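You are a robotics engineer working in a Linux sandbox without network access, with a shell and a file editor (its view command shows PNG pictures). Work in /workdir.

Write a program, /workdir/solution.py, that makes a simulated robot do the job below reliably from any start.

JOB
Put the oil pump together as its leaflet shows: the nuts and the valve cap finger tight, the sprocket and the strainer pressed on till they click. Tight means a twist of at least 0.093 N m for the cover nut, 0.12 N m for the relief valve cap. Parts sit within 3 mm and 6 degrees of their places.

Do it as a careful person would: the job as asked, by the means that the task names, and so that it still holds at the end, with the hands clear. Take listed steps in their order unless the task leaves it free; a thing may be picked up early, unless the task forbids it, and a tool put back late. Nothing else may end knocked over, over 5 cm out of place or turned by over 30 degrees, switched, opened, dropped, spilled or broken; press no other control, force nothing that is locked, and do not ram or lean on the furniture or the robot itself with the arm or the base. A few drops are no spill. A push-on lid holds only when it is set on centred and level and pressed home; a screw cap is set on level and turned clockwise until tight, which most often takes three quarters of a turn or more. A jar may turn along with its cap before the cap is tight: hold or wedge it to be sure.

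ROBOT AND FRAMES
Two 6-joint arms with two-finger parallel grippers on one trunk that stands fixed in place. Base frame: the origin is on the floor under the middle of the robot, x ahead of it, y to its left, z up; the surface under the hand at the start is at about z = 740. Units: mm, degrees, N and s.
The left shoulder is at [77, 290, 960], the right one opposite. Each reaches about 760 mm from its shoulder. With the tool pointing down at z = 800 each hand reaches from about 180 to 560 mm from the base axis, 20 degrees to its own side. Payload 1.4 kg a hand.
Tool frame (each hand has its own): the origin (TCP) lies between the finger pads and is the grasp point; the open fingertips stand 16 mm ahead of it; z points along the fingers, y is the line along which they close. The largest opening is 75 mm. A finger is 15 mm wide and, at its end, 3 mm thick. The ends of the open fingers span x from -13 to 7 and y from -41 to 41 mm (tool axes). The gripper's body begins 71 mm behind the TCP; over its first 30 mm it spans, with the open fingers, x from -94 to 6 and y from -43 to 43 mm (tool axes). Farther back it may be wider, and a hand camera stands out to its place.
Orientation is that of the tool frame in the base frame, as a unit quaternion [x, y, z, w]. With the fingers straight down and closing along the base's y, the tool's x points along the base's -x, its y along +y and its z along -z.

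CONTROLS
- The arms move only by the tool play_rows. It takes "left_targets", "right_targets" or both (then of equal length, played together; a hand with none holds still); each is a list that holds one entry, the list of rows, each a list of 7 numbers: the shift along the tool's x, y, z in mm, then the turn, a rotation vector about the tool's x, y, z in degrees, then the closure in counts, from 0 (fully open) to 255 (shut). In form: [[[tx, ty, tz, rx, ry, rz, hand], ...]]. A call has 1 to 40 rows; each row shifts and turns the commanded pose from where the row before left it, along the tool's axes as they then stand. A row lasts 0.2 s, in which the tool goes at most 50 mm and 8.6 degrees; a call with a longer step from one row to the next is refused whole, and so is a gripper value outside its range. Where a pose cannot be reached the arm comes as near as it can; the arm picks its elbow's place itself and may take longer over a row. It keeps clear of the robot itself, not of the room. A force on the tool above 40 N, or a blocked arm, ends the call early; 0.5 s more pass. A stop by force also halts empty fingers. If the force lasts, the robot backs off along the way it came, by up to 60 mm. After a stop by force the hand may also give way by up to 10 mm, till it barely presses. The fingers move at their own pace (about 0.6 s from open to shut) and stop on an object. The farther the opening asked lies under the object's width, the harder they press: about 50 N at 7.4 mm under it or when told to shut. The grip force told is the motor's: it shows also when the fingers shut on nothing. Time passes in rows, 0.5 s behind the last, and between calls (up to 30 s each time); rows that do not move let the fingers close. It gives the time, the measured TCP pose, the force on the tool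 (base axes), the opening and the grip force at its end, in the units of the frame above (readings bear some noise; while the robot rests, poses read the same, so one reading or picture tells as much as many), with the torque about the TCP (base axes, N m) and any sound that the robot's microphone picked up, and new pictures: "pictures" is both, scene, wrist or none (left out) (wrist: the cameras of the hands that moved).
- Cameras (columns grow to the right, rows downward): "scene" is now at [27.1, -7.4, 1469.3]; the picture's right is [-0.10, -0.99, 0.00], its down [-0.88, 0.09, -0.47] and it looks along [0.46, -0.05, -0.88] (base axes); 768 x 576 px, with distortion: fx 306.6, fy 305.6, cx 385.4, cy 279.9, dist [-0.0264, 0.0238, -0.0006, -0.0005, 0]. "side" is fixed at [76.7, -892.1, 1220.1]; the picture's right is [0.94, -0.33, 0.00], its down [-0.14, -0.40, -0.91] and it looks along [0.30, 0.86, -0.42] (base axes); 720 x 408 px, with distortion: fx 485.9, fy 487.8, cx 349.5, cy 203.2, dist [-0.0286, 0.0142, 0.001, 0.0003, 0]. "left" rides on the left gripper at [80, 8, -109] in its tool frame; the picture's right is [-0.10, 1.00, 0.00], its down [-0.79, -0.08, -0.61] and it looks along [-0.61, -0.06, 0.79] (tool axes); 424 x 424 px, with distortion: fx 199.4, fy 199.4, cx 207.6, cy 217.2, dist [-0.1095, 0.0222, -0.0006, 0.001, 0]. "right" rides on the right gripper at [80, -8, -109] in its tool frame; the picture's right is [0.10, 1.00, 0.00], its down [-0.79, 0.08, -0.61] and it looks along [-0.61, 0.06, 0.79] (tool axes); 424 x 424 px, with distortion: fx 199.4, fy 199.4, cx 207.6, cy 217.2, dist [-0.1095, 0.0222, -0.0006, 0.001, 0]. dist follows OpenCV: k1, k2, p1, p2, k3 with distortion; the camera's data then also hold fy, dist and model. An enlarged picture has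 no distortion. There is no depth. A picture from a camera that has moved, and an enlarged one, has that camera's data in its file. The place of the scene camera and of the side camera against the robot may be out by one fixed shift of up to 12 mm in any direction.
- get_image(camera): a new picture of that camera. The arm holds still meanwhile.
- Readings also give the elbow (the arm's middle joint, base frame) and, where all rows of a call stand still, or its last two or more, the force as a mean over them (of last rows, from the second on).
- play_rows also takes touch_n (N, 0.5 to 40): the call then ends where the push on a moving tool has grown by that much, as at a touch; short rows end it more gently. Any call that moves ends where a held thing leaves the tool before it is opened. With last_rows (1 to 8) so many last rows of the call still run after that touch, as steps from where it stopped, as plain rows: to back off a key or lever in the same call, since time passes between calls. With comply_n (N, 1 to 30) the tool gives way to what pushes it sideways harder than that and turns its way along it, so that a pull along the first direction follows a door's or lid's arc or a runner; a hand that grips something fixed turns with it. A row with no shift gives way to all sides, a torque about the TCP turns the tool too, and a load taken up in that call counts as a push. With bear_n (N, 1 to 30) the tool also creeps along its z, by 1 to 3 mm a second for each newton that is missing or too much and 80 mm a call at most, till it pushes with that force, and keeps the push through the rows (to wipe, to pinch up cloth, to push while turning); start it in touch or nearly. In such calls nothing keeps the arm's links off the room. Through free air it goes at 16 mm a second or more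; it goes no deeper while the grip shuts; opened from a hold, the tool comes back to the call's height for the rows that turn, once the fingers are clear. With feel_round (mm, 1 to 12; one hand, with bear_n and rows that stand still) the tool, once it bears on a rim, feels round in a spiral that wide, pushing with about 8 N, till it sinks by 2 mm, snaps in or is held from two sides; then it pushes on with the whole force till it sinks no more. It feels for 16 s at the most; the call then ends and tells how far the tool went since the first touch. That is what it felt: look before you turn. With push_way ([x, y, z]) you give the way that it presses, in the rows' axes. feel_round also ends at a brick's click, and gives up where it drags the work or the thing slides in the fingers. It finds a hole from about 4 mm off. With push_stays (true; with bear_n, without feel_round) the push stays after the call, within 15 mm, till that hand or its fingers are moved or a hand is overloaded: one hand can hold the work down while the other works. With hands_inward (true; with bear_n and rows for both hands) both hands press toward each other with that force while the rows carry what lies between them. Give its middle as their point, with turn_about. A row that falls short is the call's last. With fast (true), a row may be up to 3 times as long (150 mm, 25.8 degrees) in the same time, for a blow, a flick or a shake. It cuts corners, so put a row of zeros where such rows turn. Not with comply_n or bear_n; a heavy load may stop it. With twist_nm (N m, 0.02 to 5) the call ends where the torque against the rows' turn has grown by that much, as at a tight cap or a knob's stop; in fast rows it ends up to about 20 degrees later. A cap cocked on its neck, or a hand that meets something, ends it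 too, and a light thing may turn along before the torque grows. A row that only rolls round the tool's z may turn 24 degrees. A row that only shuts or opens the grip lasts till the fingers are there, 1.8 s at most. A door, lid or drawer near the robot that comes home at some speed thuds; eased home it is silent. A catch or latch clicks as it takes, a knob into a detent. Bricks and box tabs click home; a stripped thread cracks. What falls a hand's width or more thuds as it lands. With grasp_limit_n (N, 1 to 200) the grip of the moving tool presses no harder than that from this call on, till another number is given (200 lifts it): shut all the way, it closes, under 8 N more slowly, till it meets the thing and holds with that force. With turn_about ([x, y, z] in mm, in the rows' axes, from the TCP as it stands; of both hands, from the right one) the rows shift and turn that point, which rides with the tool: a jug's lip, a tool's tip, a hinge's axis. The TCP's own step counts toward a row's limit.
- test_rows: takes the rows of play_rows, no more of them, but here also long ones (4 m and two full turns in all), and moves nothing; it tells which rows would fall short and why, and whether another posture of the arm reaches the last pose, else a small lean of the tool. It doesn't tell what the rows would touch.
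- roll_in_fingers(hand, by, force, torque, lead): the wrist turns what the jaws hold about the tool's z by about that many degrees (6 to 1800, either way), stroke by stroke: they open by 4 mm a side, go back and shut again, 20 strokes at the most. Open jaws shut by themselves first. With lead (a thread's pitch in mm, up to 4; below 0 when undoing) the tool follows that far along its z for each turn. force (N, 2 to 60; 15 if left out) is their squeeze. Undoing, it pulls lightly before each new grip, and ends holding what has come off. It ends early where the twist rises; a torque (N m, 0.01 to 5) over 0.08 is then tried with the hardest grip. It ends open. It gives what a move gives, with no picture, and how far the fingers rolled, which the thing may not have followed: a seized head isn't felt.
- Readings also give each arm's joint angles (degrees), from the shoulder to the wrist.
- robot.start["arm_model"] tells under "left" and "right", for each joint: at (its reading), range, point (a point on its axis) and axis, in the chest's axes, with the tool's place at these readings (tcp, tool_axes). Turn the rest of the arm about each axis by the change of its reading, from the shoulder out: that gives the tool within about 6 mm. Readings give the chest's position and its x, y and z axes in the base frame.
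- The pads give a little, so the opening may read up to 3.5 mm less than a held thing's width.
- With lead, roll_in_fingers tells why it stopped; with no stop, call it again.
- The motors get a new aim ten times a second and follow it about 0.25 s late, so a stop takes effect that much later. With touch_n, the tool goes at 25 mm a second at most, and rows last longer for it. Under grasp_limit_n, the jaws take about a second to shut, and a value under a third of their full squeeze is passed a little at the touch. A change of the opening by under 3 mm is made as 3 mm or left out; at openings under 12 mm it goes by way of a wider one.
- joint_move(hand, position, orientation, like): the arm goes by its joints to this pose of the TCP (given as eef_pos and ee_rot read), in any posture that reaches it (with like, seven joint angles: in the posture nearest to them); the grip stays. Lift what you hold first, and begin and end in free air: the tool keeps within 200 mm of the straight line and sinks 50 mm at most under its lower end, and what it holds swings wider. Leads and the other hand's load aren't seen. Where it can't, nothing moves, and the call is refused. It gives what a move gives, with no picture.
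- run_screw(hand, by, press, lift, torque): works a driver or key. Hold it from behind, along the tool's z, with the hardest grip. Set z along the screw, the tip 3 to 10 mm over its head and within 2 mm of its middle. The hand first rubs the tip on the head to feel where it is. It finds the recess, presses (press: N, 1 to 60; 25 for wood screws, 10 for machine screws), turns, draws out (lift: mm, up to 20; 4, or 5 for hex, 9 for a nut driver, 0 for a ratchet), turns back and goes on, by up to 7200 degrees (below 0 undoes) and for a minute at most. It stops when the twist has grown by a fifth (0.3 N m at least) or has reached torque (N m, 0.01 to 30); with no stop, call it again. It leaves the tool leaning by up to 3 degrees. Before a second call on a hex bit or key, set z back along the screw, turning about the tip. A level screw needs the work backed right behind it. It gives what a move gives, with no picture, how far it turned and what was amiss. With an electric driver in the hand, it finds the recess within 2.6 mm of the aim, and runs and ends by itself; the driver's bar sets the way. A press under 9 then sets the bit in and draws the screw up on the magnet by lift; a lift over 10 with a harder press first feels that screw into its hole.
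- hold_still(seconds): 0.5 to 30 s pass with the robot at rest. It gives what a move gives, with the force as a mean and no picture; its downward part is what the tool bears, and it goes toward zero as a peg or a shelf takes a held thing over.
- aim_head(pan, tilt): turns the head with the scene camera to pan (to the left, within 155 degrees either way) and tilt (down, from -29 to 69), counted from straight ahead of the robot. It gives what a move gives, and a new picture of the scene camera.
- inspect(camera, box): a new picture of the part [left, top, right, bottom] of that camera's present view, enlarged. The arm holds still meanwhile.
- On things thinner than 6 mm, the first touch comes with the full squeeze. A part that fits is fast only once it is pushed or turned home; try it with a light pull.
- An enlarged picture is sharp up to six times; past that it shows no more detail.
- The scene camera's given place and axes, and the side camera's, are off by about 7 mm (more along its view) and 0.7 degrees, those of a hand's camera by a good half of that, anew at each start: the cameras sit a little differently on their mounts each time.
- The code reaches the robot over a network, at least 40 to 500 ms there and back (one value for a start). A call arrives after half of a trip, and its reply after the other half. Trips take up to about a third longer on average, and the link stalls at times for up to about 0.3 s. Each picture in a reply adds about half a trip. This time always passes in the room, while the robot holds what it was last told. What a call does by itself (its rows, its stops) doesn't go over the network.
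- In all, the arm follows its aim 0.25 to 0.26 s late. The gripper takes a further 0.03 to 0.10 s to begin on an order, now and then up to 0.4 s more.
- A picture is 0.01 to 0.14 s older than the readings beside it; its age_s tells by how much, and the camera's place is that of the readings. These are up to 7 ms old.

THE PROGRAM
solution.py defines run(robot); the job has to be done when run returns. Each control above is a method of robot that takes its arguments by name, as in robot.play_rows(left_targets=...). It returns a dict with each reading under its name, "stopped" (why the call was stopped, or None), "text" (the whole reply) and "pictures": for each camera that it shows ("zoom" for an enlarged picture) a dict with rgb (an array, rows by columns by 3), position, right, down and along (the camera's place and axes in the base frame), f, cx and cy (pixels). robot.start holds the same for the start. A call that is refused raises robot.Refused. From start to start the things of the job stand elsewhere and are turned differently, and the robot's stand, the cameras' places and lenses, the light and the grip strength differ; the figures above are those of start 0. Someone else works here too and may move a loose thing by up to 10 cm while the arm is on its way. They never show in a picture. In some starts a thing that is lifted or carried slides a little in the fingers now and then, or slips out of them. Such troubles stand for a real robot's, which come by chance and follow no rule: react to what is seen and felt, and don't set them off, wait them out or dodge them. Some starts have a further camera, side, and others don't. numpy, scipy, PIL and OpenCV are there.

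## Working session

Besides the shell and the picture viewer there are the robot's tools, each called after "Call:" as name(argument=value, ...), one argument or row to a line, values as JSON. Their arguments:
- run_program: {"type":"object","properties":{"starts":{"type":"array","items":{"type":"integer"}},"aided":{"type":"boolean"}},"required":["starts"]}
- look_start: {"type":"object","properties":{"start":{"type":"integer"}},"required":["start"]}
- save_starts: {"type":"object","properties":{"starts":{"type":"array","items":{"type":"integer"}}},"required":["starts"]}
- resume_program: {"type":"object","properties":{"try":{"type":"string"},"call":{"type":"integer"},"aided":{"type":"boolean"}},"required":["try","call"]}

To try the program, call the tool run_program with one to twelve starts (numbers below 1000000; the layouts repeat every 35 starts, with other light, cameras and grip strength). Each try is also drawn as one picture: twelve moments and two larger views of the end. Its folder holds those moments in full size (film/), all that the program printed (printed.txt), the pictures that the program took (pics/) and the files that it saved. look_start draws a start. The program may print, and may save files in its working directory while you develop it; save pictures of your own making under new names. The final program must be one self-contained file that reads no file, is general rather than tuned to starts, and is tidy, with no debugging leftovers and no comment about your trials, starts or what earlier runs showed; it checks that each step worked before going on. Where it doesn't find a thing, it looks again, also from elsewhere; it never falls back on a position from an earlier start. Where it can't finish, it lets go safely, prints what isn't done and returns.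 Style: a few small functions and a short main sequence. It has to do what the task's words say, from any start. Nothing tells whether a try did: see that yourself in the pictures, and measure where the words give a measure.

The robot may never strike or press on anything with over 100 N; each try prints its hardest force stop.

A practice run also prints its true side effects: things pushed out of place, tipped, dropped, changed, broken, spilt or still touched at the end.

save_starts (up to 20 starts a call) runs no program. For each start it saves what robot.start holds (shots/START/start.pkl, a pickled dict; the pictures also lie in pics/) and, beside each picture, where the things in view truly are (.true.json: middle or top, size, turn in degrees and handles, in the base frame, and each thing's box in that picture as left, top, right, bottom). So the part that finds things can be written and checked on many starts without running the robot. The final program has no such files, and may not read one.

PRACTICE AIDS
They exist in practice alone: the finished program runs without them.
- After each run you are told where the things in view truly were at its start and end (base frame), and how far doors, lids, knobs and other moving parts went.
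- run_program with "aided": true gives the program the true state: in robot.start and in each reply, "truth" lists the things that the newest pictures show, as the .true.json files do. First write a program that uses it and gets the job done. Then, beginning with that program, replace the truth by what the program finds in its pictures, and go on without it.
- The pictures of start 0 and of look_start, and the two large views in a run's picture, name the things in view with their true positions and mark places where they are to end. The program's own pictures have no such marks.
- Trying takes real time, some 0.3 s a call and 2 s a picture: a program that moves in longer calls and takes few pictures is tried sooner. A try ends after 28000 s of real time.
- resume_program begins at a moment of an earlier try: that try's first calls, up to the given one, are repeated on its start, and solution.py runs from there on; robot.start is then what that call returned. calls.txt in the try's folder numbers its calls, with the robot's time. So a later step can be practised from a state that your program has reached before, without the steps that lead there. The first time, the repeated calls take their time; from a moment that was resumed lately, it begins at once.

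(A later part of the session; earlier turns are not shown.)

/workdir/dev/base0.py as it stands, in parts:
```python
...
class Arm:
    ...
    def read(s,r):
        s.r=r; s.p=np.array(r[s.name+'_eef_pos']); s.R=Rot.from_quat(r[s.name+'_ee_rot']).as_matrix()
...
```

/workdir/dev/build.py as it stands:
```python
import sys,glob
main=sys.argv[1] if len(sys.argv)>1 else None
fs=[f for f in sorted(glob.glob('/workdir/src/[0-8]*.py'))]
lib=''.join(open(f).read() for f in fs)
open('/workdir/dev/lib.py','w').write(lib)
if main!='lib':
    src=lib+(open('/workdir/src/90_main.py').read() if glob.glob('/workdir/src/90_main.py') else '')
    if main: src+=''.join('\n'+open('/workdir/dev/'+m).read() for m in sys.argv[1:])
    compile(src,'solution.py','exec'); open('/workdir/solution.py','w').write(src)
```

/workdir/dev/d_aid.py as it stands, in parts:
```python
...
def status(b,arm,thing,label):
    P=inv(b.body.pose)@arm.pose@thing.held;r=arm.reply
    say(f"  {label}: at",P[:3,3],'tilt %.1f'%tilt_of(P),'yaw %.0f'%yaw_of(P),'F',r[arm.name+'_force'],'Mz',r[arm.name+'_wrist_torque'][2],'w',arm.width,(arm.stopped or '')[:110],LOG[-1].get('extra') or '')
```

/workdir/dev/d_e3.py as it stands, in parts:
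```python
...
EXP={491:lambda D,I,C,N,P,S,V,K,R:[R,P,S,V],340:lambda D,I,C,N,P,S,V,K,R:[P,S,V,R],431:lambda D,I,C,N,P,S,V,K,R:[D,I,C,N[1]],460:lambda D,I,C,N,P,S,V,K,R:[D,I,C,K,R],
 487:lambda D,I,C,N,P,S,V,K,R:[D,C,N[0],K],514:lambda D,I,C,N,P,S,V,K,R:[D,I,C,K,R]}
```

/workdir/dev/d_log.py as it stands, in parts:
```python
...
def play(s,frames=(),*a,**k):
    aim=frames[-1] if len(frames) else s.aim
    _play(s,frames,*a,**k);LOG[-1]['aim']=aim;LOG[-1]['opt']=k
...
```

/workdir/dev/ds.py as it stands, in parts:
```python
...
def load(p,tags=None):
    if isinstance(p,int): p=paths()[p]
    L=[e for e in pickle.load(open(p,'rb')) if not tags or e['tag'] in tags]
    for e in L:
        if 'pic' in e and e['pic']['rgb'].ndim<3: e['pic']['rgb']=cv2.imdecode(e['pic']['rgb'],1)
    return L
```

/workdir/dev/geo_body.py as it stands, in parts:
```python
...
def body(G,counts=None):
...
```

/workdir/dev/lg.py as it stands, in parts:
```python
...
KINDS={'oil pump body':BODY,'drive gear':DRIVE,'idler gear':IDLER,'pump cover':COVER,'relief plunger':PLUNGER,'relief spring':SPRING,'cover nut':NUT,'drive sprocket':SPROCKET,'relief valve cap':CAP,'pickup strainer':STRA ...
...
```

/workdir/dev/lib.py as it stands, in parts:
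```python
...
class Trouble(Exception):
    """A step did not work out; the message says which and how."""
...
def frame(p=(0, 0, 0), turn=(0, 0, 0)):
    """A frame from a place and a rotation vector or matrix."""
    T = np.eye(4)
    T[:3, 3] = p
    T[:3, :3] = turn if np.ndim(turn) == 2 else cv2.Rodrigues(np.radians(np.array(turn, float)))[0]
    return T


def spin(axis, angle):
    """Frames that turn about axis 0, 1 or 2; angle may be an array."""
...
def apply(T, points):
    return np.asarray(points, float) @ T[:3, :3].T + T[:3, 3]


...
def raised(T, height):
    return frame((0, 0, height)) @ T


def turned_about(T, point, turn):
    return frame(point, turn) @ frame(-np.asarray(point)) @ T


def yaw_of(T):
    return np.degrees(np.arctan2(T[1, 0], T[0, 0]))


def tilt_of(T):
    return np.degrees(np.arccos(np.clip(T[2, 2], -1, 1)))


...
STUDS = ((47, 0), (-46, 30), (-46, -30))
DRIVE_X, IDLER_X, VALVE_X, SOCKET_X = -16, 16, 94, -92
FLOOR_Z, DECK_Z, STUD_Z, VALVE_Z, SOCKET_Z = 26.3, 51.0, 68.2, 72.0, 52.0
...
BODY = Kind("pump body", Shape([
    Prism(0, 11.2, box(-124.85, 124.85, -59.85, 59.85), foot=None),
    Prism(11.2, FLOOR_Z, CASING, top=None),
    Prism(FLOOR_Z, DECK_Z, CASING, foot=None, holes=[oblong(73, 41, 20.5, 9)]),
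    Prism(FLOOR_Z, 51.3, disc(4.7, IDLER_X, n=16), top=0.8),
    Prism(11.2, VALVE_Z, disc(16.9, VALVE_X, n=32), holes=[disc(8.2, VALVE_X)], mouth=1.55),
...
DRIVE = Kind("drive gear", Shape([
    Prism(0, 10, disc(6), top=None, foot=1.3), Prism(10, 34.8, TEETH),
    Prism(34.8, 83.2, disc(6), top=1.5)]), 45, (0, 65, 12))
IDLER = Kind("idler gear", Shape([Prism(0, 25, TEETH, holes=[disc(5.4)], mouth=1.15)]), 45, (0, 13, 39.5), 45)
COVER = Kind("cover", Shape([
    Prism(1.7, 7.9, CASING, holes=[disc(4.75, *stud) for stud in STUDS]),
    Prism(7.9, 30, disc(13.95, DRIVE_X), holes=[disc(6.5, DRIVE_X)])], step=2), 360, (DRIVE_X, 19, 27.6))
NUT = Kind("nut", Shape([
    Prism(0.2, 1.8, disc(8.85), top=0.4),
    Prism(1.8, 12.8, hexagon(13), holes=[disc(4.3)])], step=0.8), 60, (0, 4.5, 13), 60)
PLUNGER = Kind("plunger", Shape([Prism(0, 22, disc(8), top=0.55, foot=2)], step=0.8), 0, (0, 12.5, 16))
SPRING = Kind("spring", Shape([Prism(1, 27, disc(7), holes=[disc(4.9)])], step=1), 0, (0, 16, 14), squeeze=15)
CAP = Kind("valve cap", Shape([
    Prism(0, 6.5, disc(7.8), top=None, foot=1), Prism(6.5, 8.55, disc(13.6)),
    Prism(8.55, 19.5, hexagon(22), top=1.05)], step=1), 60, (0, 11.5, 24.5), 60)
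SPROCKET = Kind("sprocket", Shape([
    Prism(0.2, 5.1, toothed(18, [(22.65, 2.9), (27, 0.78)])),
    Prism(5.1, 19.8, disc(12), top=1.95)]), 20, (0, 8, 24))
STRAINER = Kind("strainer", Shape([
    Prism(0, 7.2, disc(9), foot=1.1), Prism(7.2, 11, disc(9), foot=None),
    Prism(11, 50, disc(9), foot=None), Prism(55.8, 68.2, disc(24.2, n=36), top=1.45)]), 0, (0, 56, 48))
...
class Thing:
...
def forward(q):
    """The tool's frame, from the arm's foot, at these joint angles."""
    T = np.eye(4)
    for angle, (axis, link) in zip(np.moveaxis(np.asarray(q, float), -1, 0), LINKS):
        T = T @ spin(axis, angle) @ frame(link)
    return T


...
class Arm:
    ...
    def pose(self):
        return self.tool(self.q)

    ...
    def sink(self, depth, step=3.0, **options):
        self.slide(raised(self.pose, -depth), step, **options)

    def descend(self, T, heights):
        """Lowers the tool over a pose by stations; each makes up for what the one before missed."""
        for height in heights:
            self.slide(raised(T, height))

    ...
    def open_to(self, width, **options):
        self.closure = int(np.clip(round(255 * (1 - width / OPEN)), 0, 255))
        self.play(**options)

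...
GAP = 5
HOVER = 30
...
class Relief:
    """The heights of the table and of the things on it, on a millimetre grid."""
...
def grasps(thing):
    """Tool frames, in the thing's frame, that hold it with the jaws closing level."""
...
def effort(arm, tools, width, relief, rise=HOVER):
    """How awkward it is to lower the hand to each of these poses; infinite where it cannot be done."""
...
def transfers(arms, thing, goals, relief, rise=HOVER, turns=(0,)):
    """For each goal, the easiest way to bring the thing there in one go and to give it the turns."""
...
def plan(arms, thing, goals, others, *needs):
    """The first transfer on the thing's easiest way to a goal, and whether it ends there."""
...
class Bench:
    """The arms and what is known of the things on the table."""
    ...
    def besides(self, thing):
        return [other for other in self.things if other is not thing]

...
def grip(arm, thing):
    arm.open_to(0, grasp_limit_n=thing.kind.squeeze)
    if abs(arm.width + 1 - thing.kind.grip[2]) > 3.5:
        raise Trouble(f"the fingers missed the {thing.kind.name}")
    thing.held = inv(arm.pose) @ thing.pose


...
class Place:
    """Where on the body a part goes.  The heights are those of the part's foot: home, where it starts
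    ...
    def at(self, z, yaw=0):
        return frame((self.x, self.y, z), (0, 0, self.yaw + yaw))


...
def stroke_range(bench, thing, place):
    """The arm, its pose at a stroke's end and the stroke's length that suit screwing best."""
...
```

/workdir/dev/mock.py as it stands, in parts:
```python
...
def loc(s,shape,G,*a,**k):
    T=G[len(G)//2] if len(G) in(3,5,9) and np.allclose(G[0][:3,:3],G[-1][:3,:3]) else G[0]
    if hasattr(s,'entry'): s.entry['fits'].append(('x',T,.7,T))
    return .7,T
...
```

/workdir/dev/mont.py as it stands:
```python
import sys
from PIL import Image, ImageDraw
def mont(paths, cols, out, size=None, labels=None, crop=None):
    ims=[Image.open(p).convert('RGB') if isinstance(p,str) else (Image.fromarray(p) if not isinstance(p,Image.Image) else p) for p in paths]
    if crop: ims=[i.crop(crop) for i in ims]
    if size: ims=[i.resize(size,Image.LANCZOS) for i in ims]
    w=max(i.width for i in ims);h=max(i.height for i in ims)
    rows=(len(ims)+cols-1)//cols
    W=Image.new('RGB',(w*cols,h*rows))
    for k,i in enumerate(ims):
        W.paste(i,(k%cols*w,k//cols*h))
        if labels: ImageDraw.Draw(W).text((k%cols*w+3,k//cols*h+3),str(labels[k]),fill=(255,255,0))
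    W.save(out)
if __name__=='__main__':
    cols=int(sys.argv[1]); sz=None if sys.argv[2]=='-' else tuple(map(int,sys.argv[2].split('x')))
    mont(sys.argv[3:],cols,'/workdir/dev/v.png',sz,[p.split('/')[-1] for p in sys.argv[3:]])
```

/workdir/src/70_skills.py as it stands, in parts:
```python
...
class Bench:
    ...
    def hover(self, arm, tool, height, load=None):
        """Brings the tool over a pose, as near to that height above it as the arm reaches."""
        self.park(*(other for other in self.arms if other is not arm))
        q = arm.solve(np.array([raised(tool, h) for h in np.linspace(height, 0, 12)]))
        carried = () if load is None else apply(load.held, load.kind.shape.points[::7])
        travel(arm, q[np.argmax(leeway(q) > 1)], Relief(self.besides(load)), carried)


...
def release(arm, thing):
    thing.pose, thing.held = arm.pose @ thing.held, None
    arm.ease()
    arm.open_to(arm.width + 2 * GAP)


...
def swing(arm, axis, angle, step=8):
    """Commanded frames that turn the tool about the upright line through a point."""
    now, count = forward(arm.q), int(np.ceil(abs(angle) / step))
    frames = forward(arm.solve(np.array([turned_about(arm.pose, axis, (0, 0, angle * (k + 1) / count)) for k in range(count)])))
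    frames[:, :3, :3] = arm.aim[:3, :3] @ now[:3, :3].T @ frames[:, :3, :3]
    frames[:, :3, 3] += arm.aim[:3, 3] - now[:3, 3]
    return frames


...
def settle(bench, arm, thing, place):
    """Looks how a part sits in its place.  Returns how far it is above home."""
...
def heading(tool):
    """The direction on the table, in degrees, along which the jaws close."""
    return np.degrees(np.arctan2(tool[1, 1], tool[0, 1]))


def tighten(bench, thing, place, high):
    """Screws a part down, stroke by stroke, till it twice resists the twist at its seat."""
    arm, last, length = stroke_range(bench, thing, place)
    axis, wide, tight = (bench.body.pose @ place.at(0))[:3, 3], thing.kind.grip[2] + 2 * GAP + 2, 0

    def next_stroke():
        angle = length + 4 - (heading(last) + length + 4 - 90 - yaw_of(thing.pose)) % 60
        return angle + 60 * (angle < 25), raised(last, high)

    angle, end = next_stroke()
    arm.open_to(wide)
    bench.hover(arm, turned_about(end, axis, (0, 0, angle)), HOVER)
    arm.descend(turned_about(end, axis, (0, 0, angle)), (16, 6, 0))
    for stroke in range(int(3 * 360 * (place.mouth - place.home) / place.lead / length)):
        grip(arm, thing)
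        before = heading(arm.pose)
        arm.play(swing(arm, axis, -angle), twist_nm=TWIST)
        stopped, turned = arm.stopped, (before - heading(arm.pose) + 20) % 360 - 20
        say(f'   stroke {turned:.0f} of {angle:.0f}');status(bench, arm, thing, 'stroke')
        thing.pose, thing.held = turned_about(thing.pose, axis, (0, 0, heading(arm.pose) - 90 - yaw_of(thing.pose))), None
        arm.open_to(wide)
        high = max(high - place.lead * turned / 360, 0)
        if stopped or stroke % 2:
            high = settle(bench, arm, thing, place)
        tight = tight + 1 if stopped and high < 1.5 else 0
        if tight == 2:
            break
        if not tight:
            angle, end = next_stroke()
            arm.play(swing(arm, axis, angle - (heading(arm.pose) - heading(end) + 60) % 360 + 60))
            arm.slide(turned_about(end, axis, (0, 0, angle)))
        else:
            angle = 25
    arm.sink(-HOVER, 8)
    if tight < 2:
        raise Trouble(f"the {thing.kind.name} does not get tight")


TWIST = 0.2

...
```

```bash
cd /workdir/dev; export OPENBLAS_NUM_THREADS=1; python3 build.py lib; cat > study.py <<'E'
from lg import *
import json,time
def bench(n,az=0):
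    class R: start=pickle.load(open(f'/workdir/shots/{n}/start.pkl','rb'))
    b=Bench(R);TT={(t['name'],*t['centre']):t for f in glob.glob(f'/workdir/shots/{n}/pics/*.true.json') for t in json.load(open(f))['things'] if 'size' in t}
    for t in TT.values():
        if t['name'] not in KINDS: continue
        K=KINDS[t['name']];h=t['size'][2];T=frame((*t['centre'][:2],t['centre'][2]-h/2 if t['centre'][2]-h/2>743 else 740),(0,0,t['yaw']))
        if t['tilt']:
            T=frame(t['centre'])@spin(2,t['yaw']+az)@spin(1,t['tilt'])@frame((0,0,-h/2))
            if t['tilt']>60: T[2,3]+=740-apply(T,K.shape.points)[:,2].min()
        b.things.append(Thing(K,T))
        if K is BODY: b.body=b.things[-1]
    return b
if __name__=='__main__':
    b=bench(19);t=[t for t in b.things if t.kind is NUT][0]
    b.things.append(Thing(COVER,b.body.pose@frame((0,0,52))))
    rel=Relief(b.besides(t))
    goals=np.array([b.body.pose@frame((-46,30,67),(0,0,y)) for y in range(0,360,10)])
    for turns in((0,),(0,-40),(0,-40,-80)): print(turns,min(transfers(b.arms,t,goals,rel,21,turns),key=cost_of).cost)
    print(spin(2,(0,-40)).shape, t.pose[:3,3])
E
python3 study.py
```

```text
(0,) 1.4010367410099465
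(0, -40) 1.7039345858461779
(0, -40, -80) 1.8444568753203923
(2, 4, 4) [235. -49. 740.]
```

```bash
cd /workdir/dev; export OPENBLAS_NUM_THREADS=1; cat > study2.py <<'E'
from study import *
def places():
    return [Place(DRIVE,DRIVE_X,0,16.2,41.3,16.2),Place(IDLER,IDLER_X,0,26.3,51.3,40,45),Place(COVER,0,0,52,99.5,52,360),*[Place(NUT,*s,59.8,68.2,67,lead=1.25) for s in STUDS],
     Place(PLUNGER,VALVE_X,0,16,72,62),Place(SPRING,VALVE_X,0,38,71,58),Place(CAP,VALVE_X,0,65.6,72,70.5,lead=1.5),Place(SPROCKET,DRIVE_X,0,82,99.5,94,clicks=True),Place(STRAINER,SOCKET_X,0,36,52,46,clicks=True)]
for n in map(int,sys.argv[2:]):
    b=bench(n,int(sys.argv[1]));out=[]
    for place in places():
        t=next((t for t in b.things if t.kind is place.kind and not t.fitted),None)
        if t is None: out.append('-');continue
        goals=np.array([b.body.pose@place.at(place.release,yaw) for yaw in np.arange(0,360,place.period or 10)])
        rise=max(place.mouth,DECK_Z)+20-place.release;t0=time.time()
        try: x,f=plan(b.arms,t,goals,b.besides(t),rise,(0,-40,-80) if place.lead else (0,));r=f"{x.cost:.0f}{'' if f else '*'}"
        except Trouble:
            rel=Relief(b.besides(t));c=min(effort(a,t.pose@grasps(t),t.kind.grip[2],rel).min() for a in b.arms)
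            r=f"NO[{t.kind.name} take {c:.0f} at {t.pose[:2,3].round()} tilt {tilt_of(t.pose):.0f}]"
        t.pose=b.body.pose@place.at(place.home);t.fitted=True
        if place.lead:
            try: r+=f"/{stroke_range(b,t,place)[2]}"
            except Trouble: r+='/NO'
        out.append(r+(f"({time.time()-t0:.0f}s)" if time.time()-t0>5 else ''))
    print(n,b.body.pose[:2,3].round(),' '.join(out),flush=True)
E
(python3 study2.py 0 $(seq 0 17) > s1.txt &  python3 study2.py 0 $(seq 18 34) > s2.txt; wait); cat s1.txt s2.txt
```

```text
0 [487. -41.] 5 5 5 4/120 2/120 1/180 3 3 5/60 3 33*
1 [484. -22.] 11 6 3 2/180 5/60 1/180 1 1 1/180 4 7
2 [552.  43.] 25* 8 7 8/60 19*/60 11*/120 5 5 6/60 4 7
3 [288. 322.] 1 1 1 1/180 10*/180 6/180 6 6 1/180 1 16*
4 [525. -72.] 6 8 3 5/60 2/180 1/180 7 11 NO[valve cap take 0 at [ 425. -346.] tilt 0]/60 6 7
5 [453.  38.] 2 2 2 6/120 3/180 1/180 5 5 9/60 1 11
6 [459.  90.] 1 1 2 2/180 11*/180 6/180 2 2 2/120 1 7
7 [513. -39.] NO[drive gear take inf at [707. 286.] tilt 0] 10 5 6/60 2/180 2/180 8 9 NO[valve cap take 0 at [ 465. -203.] tilt 0]/NO 2 NO[strainer take 3 at [ 603. -302.] tilt 74]
8 [402.  15.] 2 1 2 3/180 3/120 3/180 12 1 2/180 1 10
9 [384. -52.] 2 1 2 1/180 1/180 1/180 1 1 NO[valve cap take 10 at [ 559. -264.] tilt 104]/180 2 6
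10 [536. -79.] NO[drive gear take inf at [673. 479.] tilt 0] 13* 4 6/60 4/120 1/180 16 8 NO[valve cap take 1 at [ 508. -236.] tilt 0]/NO 6 9
11 [543.  48.] NO[drive gear take inf at [741. 294.] tilt 0] 10 5 3/120 5/120 13/60 2 11* 2/120 6 7
12 [401. -53.] 12 5 2 1/180 1/180 1/180 11 1 2/180 3 NO[strainer take inf at [ 660. -125.] tilt 74]
13 [340.  59.] 2 1 1 3/180 3/180 1/180 4 3 4/180 2 7
14 [545.  92.] 3 5 4 5/60 3/120 1/180 6 6 8/60 3 9
15 [546.  66.] 3 7 5 6/60 5/60 6/120 5 5 6/60 2 11
16 [ 514. -159.] 3 NO[idler gear take inf at [723.  96.] tilt 0] 15* NO[nut take inf at [639. -61.] tilt 0]/120 NO[nut take inf at [ 732. -287.] tilt 0]/180 1/180 5 NO[spring take inf at [ 704. -167.] tilt 0] 6/60 2 7
17 [430. -66.] 3 1 1 1/180 3/180 1/180 1 1 1/180 3 7
18 [546.  57.] 3 5 6 12/60 3/60 2/120 5 5 7/60 4 NO[strainer take 2 at [ 576. -353.] tilt 74]
19 [431. -23.] 2 2 2 3/180 3/180 1/180 1 2 1/180 4 7
20 [ 457. -142.] 8 3 11* 1/180 NO[nut take inf at [ 648. -122.] tilt 0]/180 1/180 1 1 5/180 8 7
21 [434.  40.] 14 4 2 1/180 2/120 5/180 1 1 1/180 2 NO[strainer take inf at [ 439. -155.] tilt 74]
22 [466.  77.] 4 1 1 2/180 1/180 1/180 5 3 NO[valve cap take inf at [ 573. -179.] tilt 0]/120 9 10
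23 [360.   4.] 5 1 1 1/180 2/180 2/180 1 3 2/180 2 9
24 [473.   7.] 3 2 3 1/180 3/120 6/60 2 1 1/180 3 7
25 [384. -61.] 3 1 2 6/180 5/180 1/180 1 3 1/180 2 7
26 [ 348. -318.] 1 1 4 1/180 NO[nut take inf at [ 184. -394.] tilt 0]/180 1/180 9 1 2/180 1 8
27 [401. 133.] 1 1 1 6/180 NO[nut take inf at [345. -48.] tilt 0]/180 2/180 1 9 3/180 2 8
28 [491. -49.] 4 2 3 1/180 5/60 3/120 5 3 1/180 4 5
29 [452. -24.] 3 3 2 1/180 2/120 1/180 2 1 1/180 2 8
30 [411. -63.] 5 2 4 1/180 1/180 1/180 2 3 6/180 3 19*
31 [ 298. -135.] 2 2 2 1/180 1/180 3/180 1 15 NO[valve cap take inf at [ 643. -294.] tilt 46]/180 3 6
32 [460.  36.] 2 2 2 3/120 2/180 3/180 1 6 5/180 1 7
33 [350.   1.] 5 3 1 1/180 1/180 1/180 1 3 1/180 1 22*
34 [393.   6.] 3 1 1 1/180 1/180 1/180 3 1 3/180 2 7
```

```bash
cd /workdir/dev; export OPENBLAS_NUM_THREADS=1; sed -i 's/^PITCHES = .*/PITCHES = np.array([0, 8, -8, 16, -16, 24, -24, 31, -31, 37, -37, 43, -42, -46, -52, -58])/' ../src/50_plan.py; python3 build.py lib; (python3 study2.py 0 4 7 9 10 11 12 16 > s1.txt &  python3 study2.py 0 18 20 21 22 26 27 31 > s2.txt; wait); cat s1.txt s2.txt
cat > study3.py <<'E'
from study import *
ims=[]
for n,p in((16,(639,-61)),(16,(732,-287)),(20,(648,-122)),(27,(345,-48)),(26,(184,-394)),(22,(573,-179)),(21,(439,-155)),(12,(660,-125)),(31,(643,-294)),(16,(704,-167))):
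    b=bench(n);rel=Relief(b.things);c=np.array(p)-rel.CORNER
    im=np.clip((rel.fine[c[1]-110:c[1]+110,c[0]-110:c[0]+110]-740)*4+40,0,255).astype(np.uint8)[::-1,::-1].T.copy()
    ims.append(cv2.cvtColor(im,cv2.COLOR_GRAY2RGB))
mont(ims,5,'v.png',(300,300),None)
E
python3 study3.py
```

```text
4 [525. -72.] 7 7 3 5/120 2/180 1/180 7 14 10/60 6 7
7 [513. -39.] 10 8 5 7/60 2/180 2/180 8 8 11/60 2 NO[strainer take 3 at [ 603. -302.] tilt 74]
9 [384. -52.] 2 1 2 1/180 1/180 1/180 1 1 NO[valve cap take 10 at [ 559. -264.] tilt 104]/180 2 6
10 [536. -79.] 9 9 4 7/60 4/120 1/180 8 7 10/60 7 9
11 [543.  48.] 14 10 5 3/120 5/120 9/60 2 11 2/120 6 7
12 [401. -53.] 12 5 2 1/180 1/180 1/180 8 1 2/180 3 31*
16 [ 514. -159.] 3 NO[idler gear take inf at [723.  96.] tilt 0] 10 9/120 15/180 1/180 5 NO[spring take inf at [ 704. -167.] tilt 0] 6/60 2 7
18 [546.  57.] 3 5 6 8/60 3/60 2/120 5 5 7/60 4 NO[strainer take 2 at [ 576. -353.] tilt 74]
20 [ 457. -142.] 7 3 11* 1/180 20/180 1/180 1 1 5/180 7 7
21 [434.  40.] 8 4 2 1/180 2/120 5/180 1 1 1/180 2 NO[strainer take inf at [ 439. -155.] tilt 74]
22 [466.  77.] 4 1 1 2/180 1/180 1/180 5 3 NO[valve cap take inf at [ 573. -179.] tilt 0]/120 8 10
26 [ 348. -318.] 1 1 4 1/180 NO[nut take inf at [ 184. -394.] tilt 0]/180 1/180 9 1 2/180 1 8
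27 [401. 133.] 1 1 1 7/180 NO[nut take inf at [345. -48.] tilt 0]/180 2/180 1 8 3/180 2 6
31 [ 298. -135.] 2 2 2 1/180 1/180 3/180 1 15 NO[valve cap take inf at [ 643. -294.] tilt 46]/180 3 6
```

View /workdir/dev/v.png

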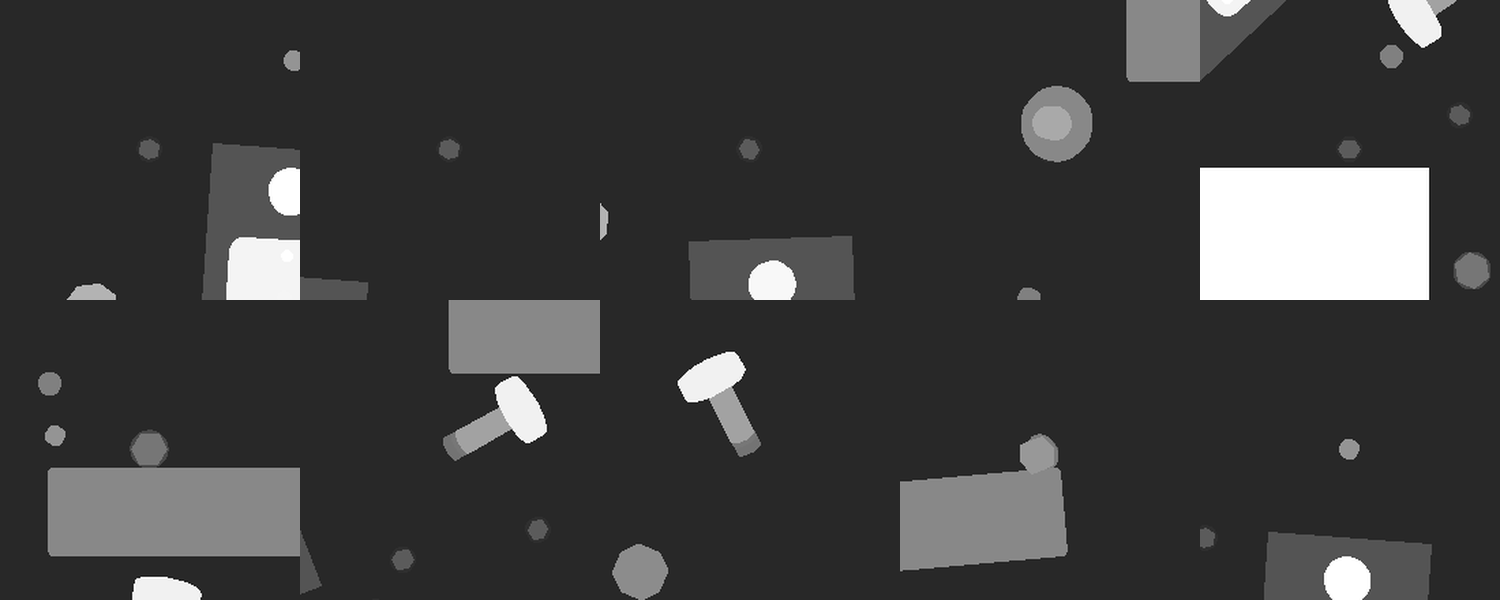

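```bash
cd /workdir/dev; export OPENBLAS_NUM_THREADS=1; sed -i 's/and np.allclose(G\[0\]\[:3,:3\],G\[-1\]\[:3,:3\])/and np.allclose(G[0][:3,:3],G[-1][:3,:3]) and not np.allclose(G[0][:2,3],G[-1][:2,3])/' mock.py; sed -i 's/514:lambda D,I,C,N,P,S,V,K,R:\[D,I,C,K,R\]/452:lambda D,I,C,N,P,S,V,K,R:[D,I,C,K,R],411:lambda D,I,C,N,P,S,V,K,R:[D,I,C,N[2]],402:lambda D,I,C,N,P,S,V,K,R:[P,S,V,R]/' d_e3.py; python3 build.py d_log.py d_aid.py d_e3.py; timeout 550 python3 mock.py 28 13 19 32 0 29 30 8 2>&1| cut -c1-170 | head -40
```

```text
cpu 2 calls 116 looks 56
start 28 time 296 looks 58
cpu 4 calls 208 looks 75
start 13 time 600 looks 79
   TROUBLE the valve cap does not get tight
   TROUBLE no way was found to bring the strainer to its place
cpu 6 calls 145 looks 66
start 19 time 401 looks 69
cpu 9 calls 135 looks 63
start 32 time 355 looks 66
cpu 10 calls 145 looks 59
start 0 time 379 looks 62
   TROUBLE the right arm cannot reach that far
   TROUBLE the right arm cannot reach that far
cpu 12 calls 135 looks 63
start 29 time 346 looks 66
cpu 14 calls 126 looks 62
start 30 time 340 looks 65
cpu 17 calls 196 looks 76
start 8 time 548 looks 80
```

```bash
cd /workdir; export OPENBLAS_NUM_THREADS=1; python3 - <<'E'
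p='src/70_skills.py'
s=open(p).read()
a=s.index('def tighten(');b=s.index('TWIST = 0.2')
s=s[:a]+'''def tighten(bench, thing, place, high):
    """Screws a part down, stroke by stroke, till it twice resists the twist at its seat."""
    arm, last, length = stroke_range(bench, thing, place)
    axis, tight = (bench.body.pose @ place.at(0))[:3, 3], 0
    arm.open_to(thing.kind.grip[2] + 2 * GAP + 2)
    for stroke in range(int(3 * 360 * (place.mouth - place.home) / place.lead / length)):
        angle = (yaw_of(thing.pose) + 90 - heading(last) - 8) % 60 + 8 + (length - 60) * (not tight)
        start = raised(turned_about(last, axis, (0, 0, angle)), high)
        if stroke:
            arm.play(swing(arm, axis, angle - (heading(arm.pose) - heading(last) + 60) % 360 + 60))
        else:
            bench.hover(arm, start, HOVER)
        arm.descend(start, (0,) if stroke else (16, 6, 0))
        grip(arm, thing)
        before = heading(arm.pose)
        arm.play(swing(arm, axis, -angle), twist_nm=TWIST)
        stopped, turned = arm.stopped, (before - heading(arm.pose) + 20) % 360 - 20
        status(bench, arm, thing, f'stroke {turned:.0f} of {angle:.0f}')
        thing.pose, thing.held = turned_about(thing.pose, axis, (0, 0, heading(arm.pose) - 90 - yaw_of(thing.pose))), None
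        arm.open_to(thing.kind.grip[2] + 2 * GAP + 2)
        high = settle(bench, arm, thing, place) if stopped or stroke % 2 else high - place.lead * turned / 360
        tight = tight + 1 if stopped and high < 1.5 else 0
        if tight == 2:
            break
    if OVER(place):
        grip(arm, thing)
        for _ in range(5): arm.play(swing(arm, axis, -4, 2));status(bench, arm, thing, 'over')
        release(arm, thing)
    arm.sink(-HOVER, 8)
    if tight < 2:
        raise Trouble(f"the {thing.kind.name} does not get tight")


'''+s[b:]
s=s.replace("now, count = forward(arm.q), int(np.ceil(abs(angle) / step))","now, count = forward(arm.q), int(abs(angle) / step) + 1")
open(p,'w').write(s)
E
echo 'OVER=lambda place:place.kind is NUT and place.y<0 or place.kind is CAP and round(B[0].body.pose[0,3])==340' >> dev/d_e3.py
cd dev;  python3 build.py d_log.py d_aid.py d_e3.py; timeout 550 python3 mock.py 28 13 0 30 2>&1| cut -c1-170 | head -40
```

```text
cpu 2 calls 118 looks 56
start 28 time 301 looks 58
cpu 4 calls 108 looks 49
start 13 time 311 looks 53
   TROUBLE no way was found to bring the strainer to its place
cpu 6 calls 131 looks 58
start 0 time 355 looks 61
cpu 8 calls 138 looks 62
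start 30 time 363 looks 65
```

Call:
run_program(
  starts=[28,13,19,32,0,29,30,8],
  aided=true,
)

```text
start 28: the program ran to its end; ended at 376 s after 198 calls; force stops 0; side effects: none; picture: runs/016_start28/film.png
truly, at the start (base frame, mm): oil pump body middle [491.0, -49.0, 776.0], turned -93.0 degrees; drive gear middle [437.0, 193.0, 782.0], turned 67.0 degrees; idler gear middle [385.0, 110.0, 753.0], turned 71.0 degrees; pump cover middle [337.0, -57.0, 755.0], turned -91.0 degrees; relief plunger middle [622.0, -183.0, 751.0], turned -121.0 degrees; relief spring middle [600.0, -238.0, 754.0], turned -26.0 degrees; cover nut middle [412.0, -507.0, 746.0], turned 80.0 degrees; cover nut middle [406.0, -413.0, 746.0], turned -98.0 degrees; cover nut middle [603.0, -330.0, 746.0], turned -92.0 degrees; drive sprocket middle [387.0, 324.0, 750.0], turned 8.0 degrees; relief valve cap middle [310.0, -305.0, 749.0], turned 96.0 degrees; pickup strainer middle [577.0, -425.0, 774.0], turned -110.0 degrees; valve board middle [527.0, -347.0, 752.0], turned -86.0 degrees; gear board middle [537.0, 260.0, 749.0], turned -90.0 degrees
truly, at the end (base frame, mm): oil pump body middle [491.0, -49.0, 776.0], turned -93.0 degrees; drive gear middle [437.0, 193.0, 782.0], turned 67.0 degrees; idler gear middle [385.0, 110.0, 753.0], turned 71.0 degrees; pump cover middle [337.0, -57.0, 755.0], turned -91.0 degrees; relief plunger middle [487.0, -143.0, 767.0], turned -102.0 degrees; relief spring middle [485.0, -143.0, 792.0], turned 0.0 degrees; cover nut middle [412.0, -507.0, 746.0], turned 80.0 degrees; cover nut middle [406.0, -413.0, 746.0], turned -98.0 degrees; cover nut middle [603.0, -330.0, 746.0], turned -92.0 degrees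; drive sprocket middle [387.0, 324.0, 750.0], turned 8.0 degrees; relief valve cap middle [487.0, -143.0, 816.0], turned -162.0 degrees; pickup strainer middle [495.0, 43.0, 806.0], turned -53.0 degrees; brake pad box right front ear middle [-74.0, -617.0, 741.0], turned to -0.0 degrees (shut 90.0, open 0.0); valve board middle [526.0, -347.0, 752.0], turned -87.0 degrees
truly, parts that move: brake pad box right front ear turns from 90 (shut) to 0 (open) degrees: -0 at the start, -0 to -0 on the way, -0 at the end
cpu 10 calls 141 looks 56

start 13: the program ran to its end; ended at 390 s after 174 calls; force stops 0; side effects: none; picture: runs/016_start13/film.png
truly, at the start (base frame, mm): oil pump body middle [340.0, 59.0, 776.0], turned 44.0 degrees; drive gear middle [563.0, 297.0, 782.0], turned -161.0 degrees; idler gear middle [380.0, 231.0, 753.0], turned 4.0 degrees; pump cover middle [330.0, 397.0, 755.0], turned 41.0 degrees; relief plunger middle [275.0, -320.0, 751.0], turned 95.0 degrees; relief spring middle [575.0, 118.0, 754.0], turned 1.0 degrees; cover nut middle [528.0, -46.0, 746.0], turned 23.0 degrees; cover nut middle [564.0, -123.0, 746.0], turned 64.0 degrees; cover nut middle [370.0, -149.0, 746.0], turned 126.0 degrees; drive sprocket middle [457.0, 250.0, 761.0], turned 83.0 degrees; relief valve cap middle [579.0, 81.0, 749.0], turned -72.0 degrees; pickup strainer middle [440.0, -339.0, 757.0], turned -148.0 degrees; gear board middle [466.0, 376.0, 749.0], turned -89.0 degrees; valve board middle [464.0, -214.0, 752.0], turned -75.0 degrees
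truly, at the end (base frame, mm): oil pump body middle [340.0, 59.0, 776.0], turned 44.0 degrees; drive gear middle [563.0, 297.0, 782.0], turned -161.0 degrees; idler gear middle [380.0, 231.0, 753.0], turned 4.0 degrees; pump cover middle [330.0, 397.0, 755.0], turned 41.0 degrees; relief plunger middle [275.0, -320.0, 751.0], turned 95.0 degrees; relief spring middle [408.0, 125.0, 770.0], turned -39.0 degrees; cover nut middle [528.0, -46.0, 746.0], turned 23.0 degrees; cover nut middle [564.0, -123.0, 746.0], turned 64.0 degrees; cover nut middle [370.0, -149.0, 746.0], turned 126.0 degrees; drive sprocket middle [457.0, 250.0, 761.0], turned 83.0 degrees; relief valve cap middle [408.0, 124.0, 816.0], turned -12.0 degrees; pickup strainer middle [440.0, -339.0, 757.0], turned -148.0 degrees; gear board middle [466.0, 376.0, 749.0], turned -89.0 degrees; brake pad box right front ear middle [-124.0, -517.0, 741.0], turned to -0.0 degrees (shut 90.0, open 0.0); valve board middle [464.0, -214.0, 752.0], turned -75.0 degrees; brake pad box inner wall middle [-76.0, -630.0, 741.0], turned to 0.0 degrees (shut 90.0, open 0.0)
truly, parts that move: brake pad box right front ear turns from 90 (shut) to 0 (open) degrees: -0 at the start, -0 to -0 on the way, -0 at the end; brake pad box inner wall turns from 90 (shut) to 0 (open) degrees: 0 at the start, 0 to 0 on the way, 0 at the end
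cpu 10 calls 125 looks 46

start 19: the program ran to its end; ended at 548 s after 301 calls; force stops 0; side effects: none; picture: runs/016_start19/film.png
truly, at the start (base frame, mm): oil pump body middle [431.0, -23.0, 776.0], turned -88.0 degrees; drive gear middle [561.0, 221.0, 782.0], turned 157.0 degrees; idler gear middle [397.0, 395.0, 753.0], turned 108.0 degrees; pump cover middle [354.0, 258.0, 755.0], turned -80.0 degrees; relief plunger middle [538.0, -275.0, 751.0], turned 105.0 degrees; relief spring middle [578.0, -405.0, 754.0], turned -60.0 degrees; cover nut middle [235.0, -49.0, 746.0], turned -141.0 degrees; cover nut middle [578.0, -214.0, 746.0], turned -117.0 degrees; cover nut middle [373.0, -301.0, 746.0], turned 20.0 degrees; drive sprocket middle [555.0, -41.0, 750.0], turned 175.0 degrees; relief valve cap middle [358.0, -264.0, 749.0], turned 28.0 degrees; pickup strainer middle [327.0, -183.0, 757.0], turned 73.0 degrees; gear board middle [474.0, 275.0, 749.0], turned -85.0 degrees; valve board middle [477.0, -320.0, 752.0], turned -90.0 degrees
truly, at the end (base frame, mm): oil pump body middle [431.0, -23.0, 776.0], turned -88.0 degrees; drive gear middle [431.0, -7.0, 798.0], turned 83.0 degrees; idler gear middle [432.0, -38.0, 779.0], turned 79.0 degrees; pump cover middle [431.0, -23.0, 807.0], turned -88.0 degrees; relief plunger middle [538.0, -275.0, 751.0], turned 105.0 degrees; relief spring middle [578.0, -405.0, 754.0], turned -60.0 degrees; cover nut middle [460.0, 24.0, 806.0], turned -107.0 degrees; cover nut middle [578.0, -214.0, 746.0], turned -117.0 degrees; cover nut middle [373.0, -301.0, 746.0], turned 20.0 degrees; drive sprocket middle [555.0, -41.0, 750.0], turned 175.0 degrees; relief valve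 cap middle [358.0, -264.0, 749.0], turned 28.0 degrees; pickup strainer middle [327.0, -183.0, 757.0], turned 73.0 degrees; valve board middle [477.0, -320.0, 752.0], turned -90.0 degrees; gear board middle [474.0, 275.0, 749.0], turned -85.0 degrees
cpu 14 calls 221 looks 78

start 32: the program ran to its end; ended at 417 s after 244 calls; force stops 0; side effects: none; picture: runs/016_start32/film.png
truly, at the start (base frame, mm): oil pump body middle [460.0, 36.0, 776.0], turned -90.0 degrees; drive gear middle [330.0, 81.0, 782.0], turned -81.0 degrees; idler gear middle [558.0, 147.0, 753.0], turned -86.0 degrees; pump cover middle [320.0, 289.0, 755.0], turned -77.0 degrees; relief plunger middle [356.0, -135.0, 751.0], turned -44.0 degrees; relief spring middle [584.0, -11.0, 754.0], turned 168.0 degrees; cover nut middle [606.0, -286.0, 746.0], turned -83.0 degrees; cover nut middle [331.0, -51.0, 746.0], turned 133.0 degrees; cover nut middle [560.0, -125.0, 746.0], turned 16.0 degrees; drive sprocket middle [362.0, 407.0, 750.0], turned 53.0 degrees; relief valve cap middle [482.0, -321.0, 749.0], turned -54.0 degrees; pickup strainer middle [390.0, -452.0, 757.0], turned -103.0 degrees; gear board middle [487.0, 310.0, 749.0], turned -90.0 degrees; valve board middle [455.0, -239.0, 752.0], turned -107.0 degrees
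truly, at the end (base frame, mm): oil pump body middle [460.0, 36.0, 776.0], turned -90.0 degrees; drive gear middle [460.0, 52.0, 798.0], turned -108.0 degrees; idler gear middle [461.0, 20.0, 779.0], turned 176.0 degrees; pump cover middle [461.0, 36.0, 807.0], turned -90.0 degrees; relief plunger middle [356.0, -135.0, 751.0], turned -44.0 degrees; relief spring middle [584.0, -11.0, 754.0], turned 168.0 degrees; cover nut middle [606.0, -286.0, 746.0], turned -83.0 degrees; cover nut middle [331.0, -51.0, 746.0], turned 133.0 degrees; cover nut middle [560.0, -125.0, 746.0], turned 16.0 degrees; drive sprocket middle [460.0, 52.0, 833.0], turned -168.0 degrees; relief valve cap middle [482.0, -321.0, 749.0], turned -54.0 degrees; pickup strainer middle [318.0, 231.0, 757.0], turned -146.0 degrees; valve board middle [455.0, -239.0, 752.0], turned -107.0 degrees; gear board middle [487.0, 310.0, 749.0], turned -90.0 degrees; brake pad box right front ear middle [-124.0, -567.0, 741.0], turned to -0.0 degrees (shut 90.0, open 0.0)
truly, parts that move: brake pad box right front ear turns from 90 (shut) to 0 (open) degrees: -0 at the start, -0 to -0 on the way, -0 at the end
cpu 14 calls 171 looks 71

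start 0: the program ran to its end; ended at 340 s after 176 calls; force stops 0; side effects: none; picture: runs/016_start0/film.png
truly, at the start (base frame, mm): oil pump body middle [487.0, -41.0, 776.0], turned -34.0 degrees; drive gear middle [630.0, 237.0, 782.0], turned 123.0 degrees; idler gear middle [416.0, 391.0, 753.0], turned -116.0 degrees; pump cover middle [265.0, 141.0, 755.0], turned 175.0 degrees; relief plunger middle [500.0, -483.0, 751.0], turned -18.0 degrees; relief spring middle [326.0, -28.0, 754.0], turned 151.0 degrees; cover nut middle [305.0, -247.0, 746.0], turned 133.0 degrees; cover nut middle [379.0, -333.0, 746.0], turned 5.0 degrees; cover nut middle [420.0, -456.0, 746.0], turned 2.0 degrees; drive sprocket middle [359.0, 264.0, 750.0], turned -179.0 degrees; relief valve cap middle [314.0, -443.0, 749.0], turned 179.0 degrees; pickup strainer middle [577.0, -209.0, 757.0], turned 86.0 degrees; gear board middle [487.0, 260.0, 749.0], turned -90.0 degrees; valve board middle [477.0, -320.0, 752.0], turned -90.0 degrees
truly, at the end (base frame, mm): oil pump body middle [487.0, -41.0, 776.0], turned -34.0 degrees; drive gear middle [474.0, -32.0, 798.0], turned 42.0 degrees; idler gear middle [416.0, 391.0, 753.0], turned -116.0 degrees; pump cover middle [488.0, -42.0, 807.0], turned -34.0 degrees; relief plunger middle [500.0, -483.0, 751.0], turned -18.0 degrees; relief spring middle [326.0, -28.0, 754.0], turned 151.0 degrees; cover nut middle [568.0, -54.0, 759.0], turned 125.0 degrees; cover nut middle [379.0, -333.0, 746.0], turned 5.0 degrees; cover nut middle [420.0, -456.0, 746.0], turned 2.0 degrees; drive sprocket middle [474.0, -32.0, 833.0], turned 117.0 degrees; relief valve cap middle [314.0, -443.0, 749.0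], turned 179.0 degrees; pickup strainer middle [577.0, -209.0, 757.0], turned 86.0 degrees; valve board middle [477.0, -320.0, 752.0], turned -90.0 degrees; gear board middle [487.0, 260.0, 749.0], turned -90.0 degrees
cpu 11 calls 120 looks 54

start 29: the program ran to its end; ended at 258 s after 176 calls; force stops 0; side effects: none; picture: runs/016_start29/film.png
truly, at the start (base frame, mm): oil pump body middle [452.0, -24.0, 776.0], turned -85.0 degrees; drive gear middle [591.0, 295.0, 782.0], turned -141.0 degrees; idler gear middle [406.0, 334.0, 753.0], turned 1.0 degrees; pump cover middle [347.0, 208.0, 755.0], turned -106.0 degrees; relief plunger middle [550.0, -150.0, 751.0], turned 176.0 degrees; relief spring middle [343.0, -384.0, 754.0], turned 112.0 degrees; cover nut middle [339.0, -97.0, 746.0], turned -134.0 degrees; cover nut middle [293.0, 53.0, 746.0], turned 115.0 degrees; cover nut middle [380.0, -369.0, 746.0], turned -142.0 degrees; drive sprocket middle [434.0, 413.0, 750.0], turned -70.0 degrees; relief valve cap middle [332.0, -153.0, 749.0], turned 10.0 degrees; pickup strainer middle [350.0, -294.0, 757.0], turned 138.0 degrees; gear board middle [487.0, 260.0, 749.0], turned -90.0 degrees; valve board middle [477.0, -320.0, 752.0], turned -90.0 degrees
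truly, at the end (base frame, mm): oil pump body middle [452.0, -24.0, 776.0], turned -85.0 degrees; drive gear middle [451.0, -8.0, 798.0], turned -176.0 degrees; idler gear middle [453.0, -40.0, 779.0], turned -18.0 degrees; pump cover middle [452.0, -25.0, 807.0], turned -85.0 degrees; relief plunger middle [550.0, -150.0, 751.0], turned 176.0 degrees; relief spring middle [343.0, -384.0, 754.0], turned 112.0 degrees; cover nut middle [339.0, -97.0, 746.0], turned -134.0 degrees; cover nut middle [293.0, 53.0, 746.0], turned 115.0 degrees; cover nut middle [380.0, -369.0, 746.0], turned -142.0 degrees; drive sprocket middle [451.0, -8.0, 833.0], turned -87.0 degrees; relief valve cap middle [332.0, -153.0, 749.0], turned 10.0 degrees; pickup strainer middle [350.0, -294.0, 757.0], turned 138.0 degrees; valve board middle [477.0, -320.0, 752.0], turned -90.0 degrees
cpu 11 calls 119 looks 55

start 30: the program ran to its end; ended at 449 s after 257 calls; force stops 0; side effects: none; picture: runs/016_start30/film.png
truly, at the start (base frame, mm): oil pump body middle [411.0, -63.0, 776.0], turned 85.0 degrees; drive gear middle [637.0, 304.0, 782.0], turned 168.0 degrees; idler gear middle [560.0, 203.0, 753.0], turned -117.0 degrees; pump cover middle [327.0, 175.0, 755.0], turned -116.0 degrees; relief plunger middle [523.0, -57.0, 751.0], turned 76.0 degrees; relief spring middle [582.0, -396.0, 754.0], turned -90.0 degrees; cover nut middle [399.0, -392.0, 746.0], turned -3.0 degrees; cover nut middle [289.0, -164.0, 746.0], turned -57.0 degrees; cover nut middle [270.0, -478.0, 746.0], turned -173.0 degrees; drive sprocket middle [414.0, 297.0, 750.0], turned 54.0 degrees; relief valve cap middle [561.0, -293.0, 749.0], turned -135.0 degrees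; pickup strainer middle [565.0, -187.0, 757.0], turned 34.0 degrees; gear board middle [487.0, 210.0, 749.0], turned -90.0 degrees; valve board middle [505.0, -384.0, 752.0], turned -96.0 degrees
truly, at the end (base frame, mm): oil pump body middle [411.0, -63.0, 776.0], turned 85.0 degrees; drive gear middle [410.0, -79.0, 798.0], turned 116.0 degrees; idler gear middle [412.0, -47.0, 779.0], turned 167.0 degrees; pump cover middle [411.0, -64.0, 807.0], turned 85.0 degrees; relief plunger middle [523.0, -57.0, 751.0], turned 76.0 degrees; relief spring middle [582.0, -396.0, 754.0], turned -90.0 degrees; cover nut middle [437.0, -112.0, 806.0], turned 65.0 degrees; cover nut middle [289.0, -164.0, 746.0], turned -57.0 degrees; cover nut middle [270.0, -478.0, 746.0], turned -173.0 degrees; drive sprocket middle [414.0, 297.0, 750.0], turned 54.0 degrees; relief valve cap middle [561.0, -293.0, 749.0], turned -135.0 degrees; pickup strainer middle [565.0, -187.0, 757.0], turned 34.0 degrees; valve board middle [505.0, -384.0, 752.0], turned -96.0 degrees
cpu 13 calls 187 looks 68

start 8: the program ran to its end; ended at 91 s after 42 calls; force stops 0; side effects: none; picture: runs/016_start8/film.png
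truly, at the start (base frame, mm): oil pump body middle [402.0, 15.0, 776.0], turned -159.0 degrees; drive gear middle [255.0, 308.0, 782.0], turned -55.0 degrees; idler gear middle [335.0, 221.0, 753.0], turned 18.0 degrees; pump cover middle [215.0, 196.0, 755.0], turned 176.0 degrees; relief plunger middle [315.0, -332.0, 748.0], turned -92.0 degrees; relief spring middle [289.0, -199.0, 754.0], turned -145.0 degrees; cover nut middle [227.0, -92.0, 746.0], turned -60.0 degrees; cover nut middle [566.0, -65.0, 746.0], turned 155.0 degrees; cover nut middle [349.0, -192.0, 746.0], turned -25.0 degrees; drive sprocket middle [396.0, 404.0, 750.0], turned 29.0 degrees; relief valve cap middle [222.0, -372.0, 749.0], turned -174.0 degrees; pickup strainer middle [424.0, -166.0, 757.0], turned 63.0 degrees; valve board middle [383.0, -359.0, 752.0], turned -81.0 degrees; gear board middle [424.0, 256.0, 749.0], turned -88.0 degrees
truly, at the end (base frame, mm): oil pump body middle [402.0, 15.0, 776.0], turned -159.0 degrees; drive gear middle [255.0, 308.0, 782.0], turned -55.0 degrees; idler gear middle [335.0, 221.0, 753.0], turned 18.0 degrees; pump cover middle [215.0, 196.0, 755.0], turned 176.0 degrees; relief plunger middle [315.0, -332.0, 748.0], turned -92.0 degrees; relief spring middle [289.0, -199.0, 754.0], turned -145.0 degrees; cover nut middle [227.0, -92.0, 746.0], turned -60.0 degrees; cover nut middle [566.0, -65.0, 746.0], turned 155.0 degrees; cover nut middle [349.0, -192.0, 746.0], turned -25.0 degrees; drive sprocket middle [396.0, 404.0, 750.0], turned 29.0 degrees; pickup strainer middle [424.0, -166.0, 757.0], turned 63.0 degrees; gear board middle [424.0, 256.0, 749.0], turned -88.0 degrees; oil pump leaflet middle [732.0, -40.0, 873.0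], turned -90.0 degrees
cpu 6 calls 21 looks 18
```

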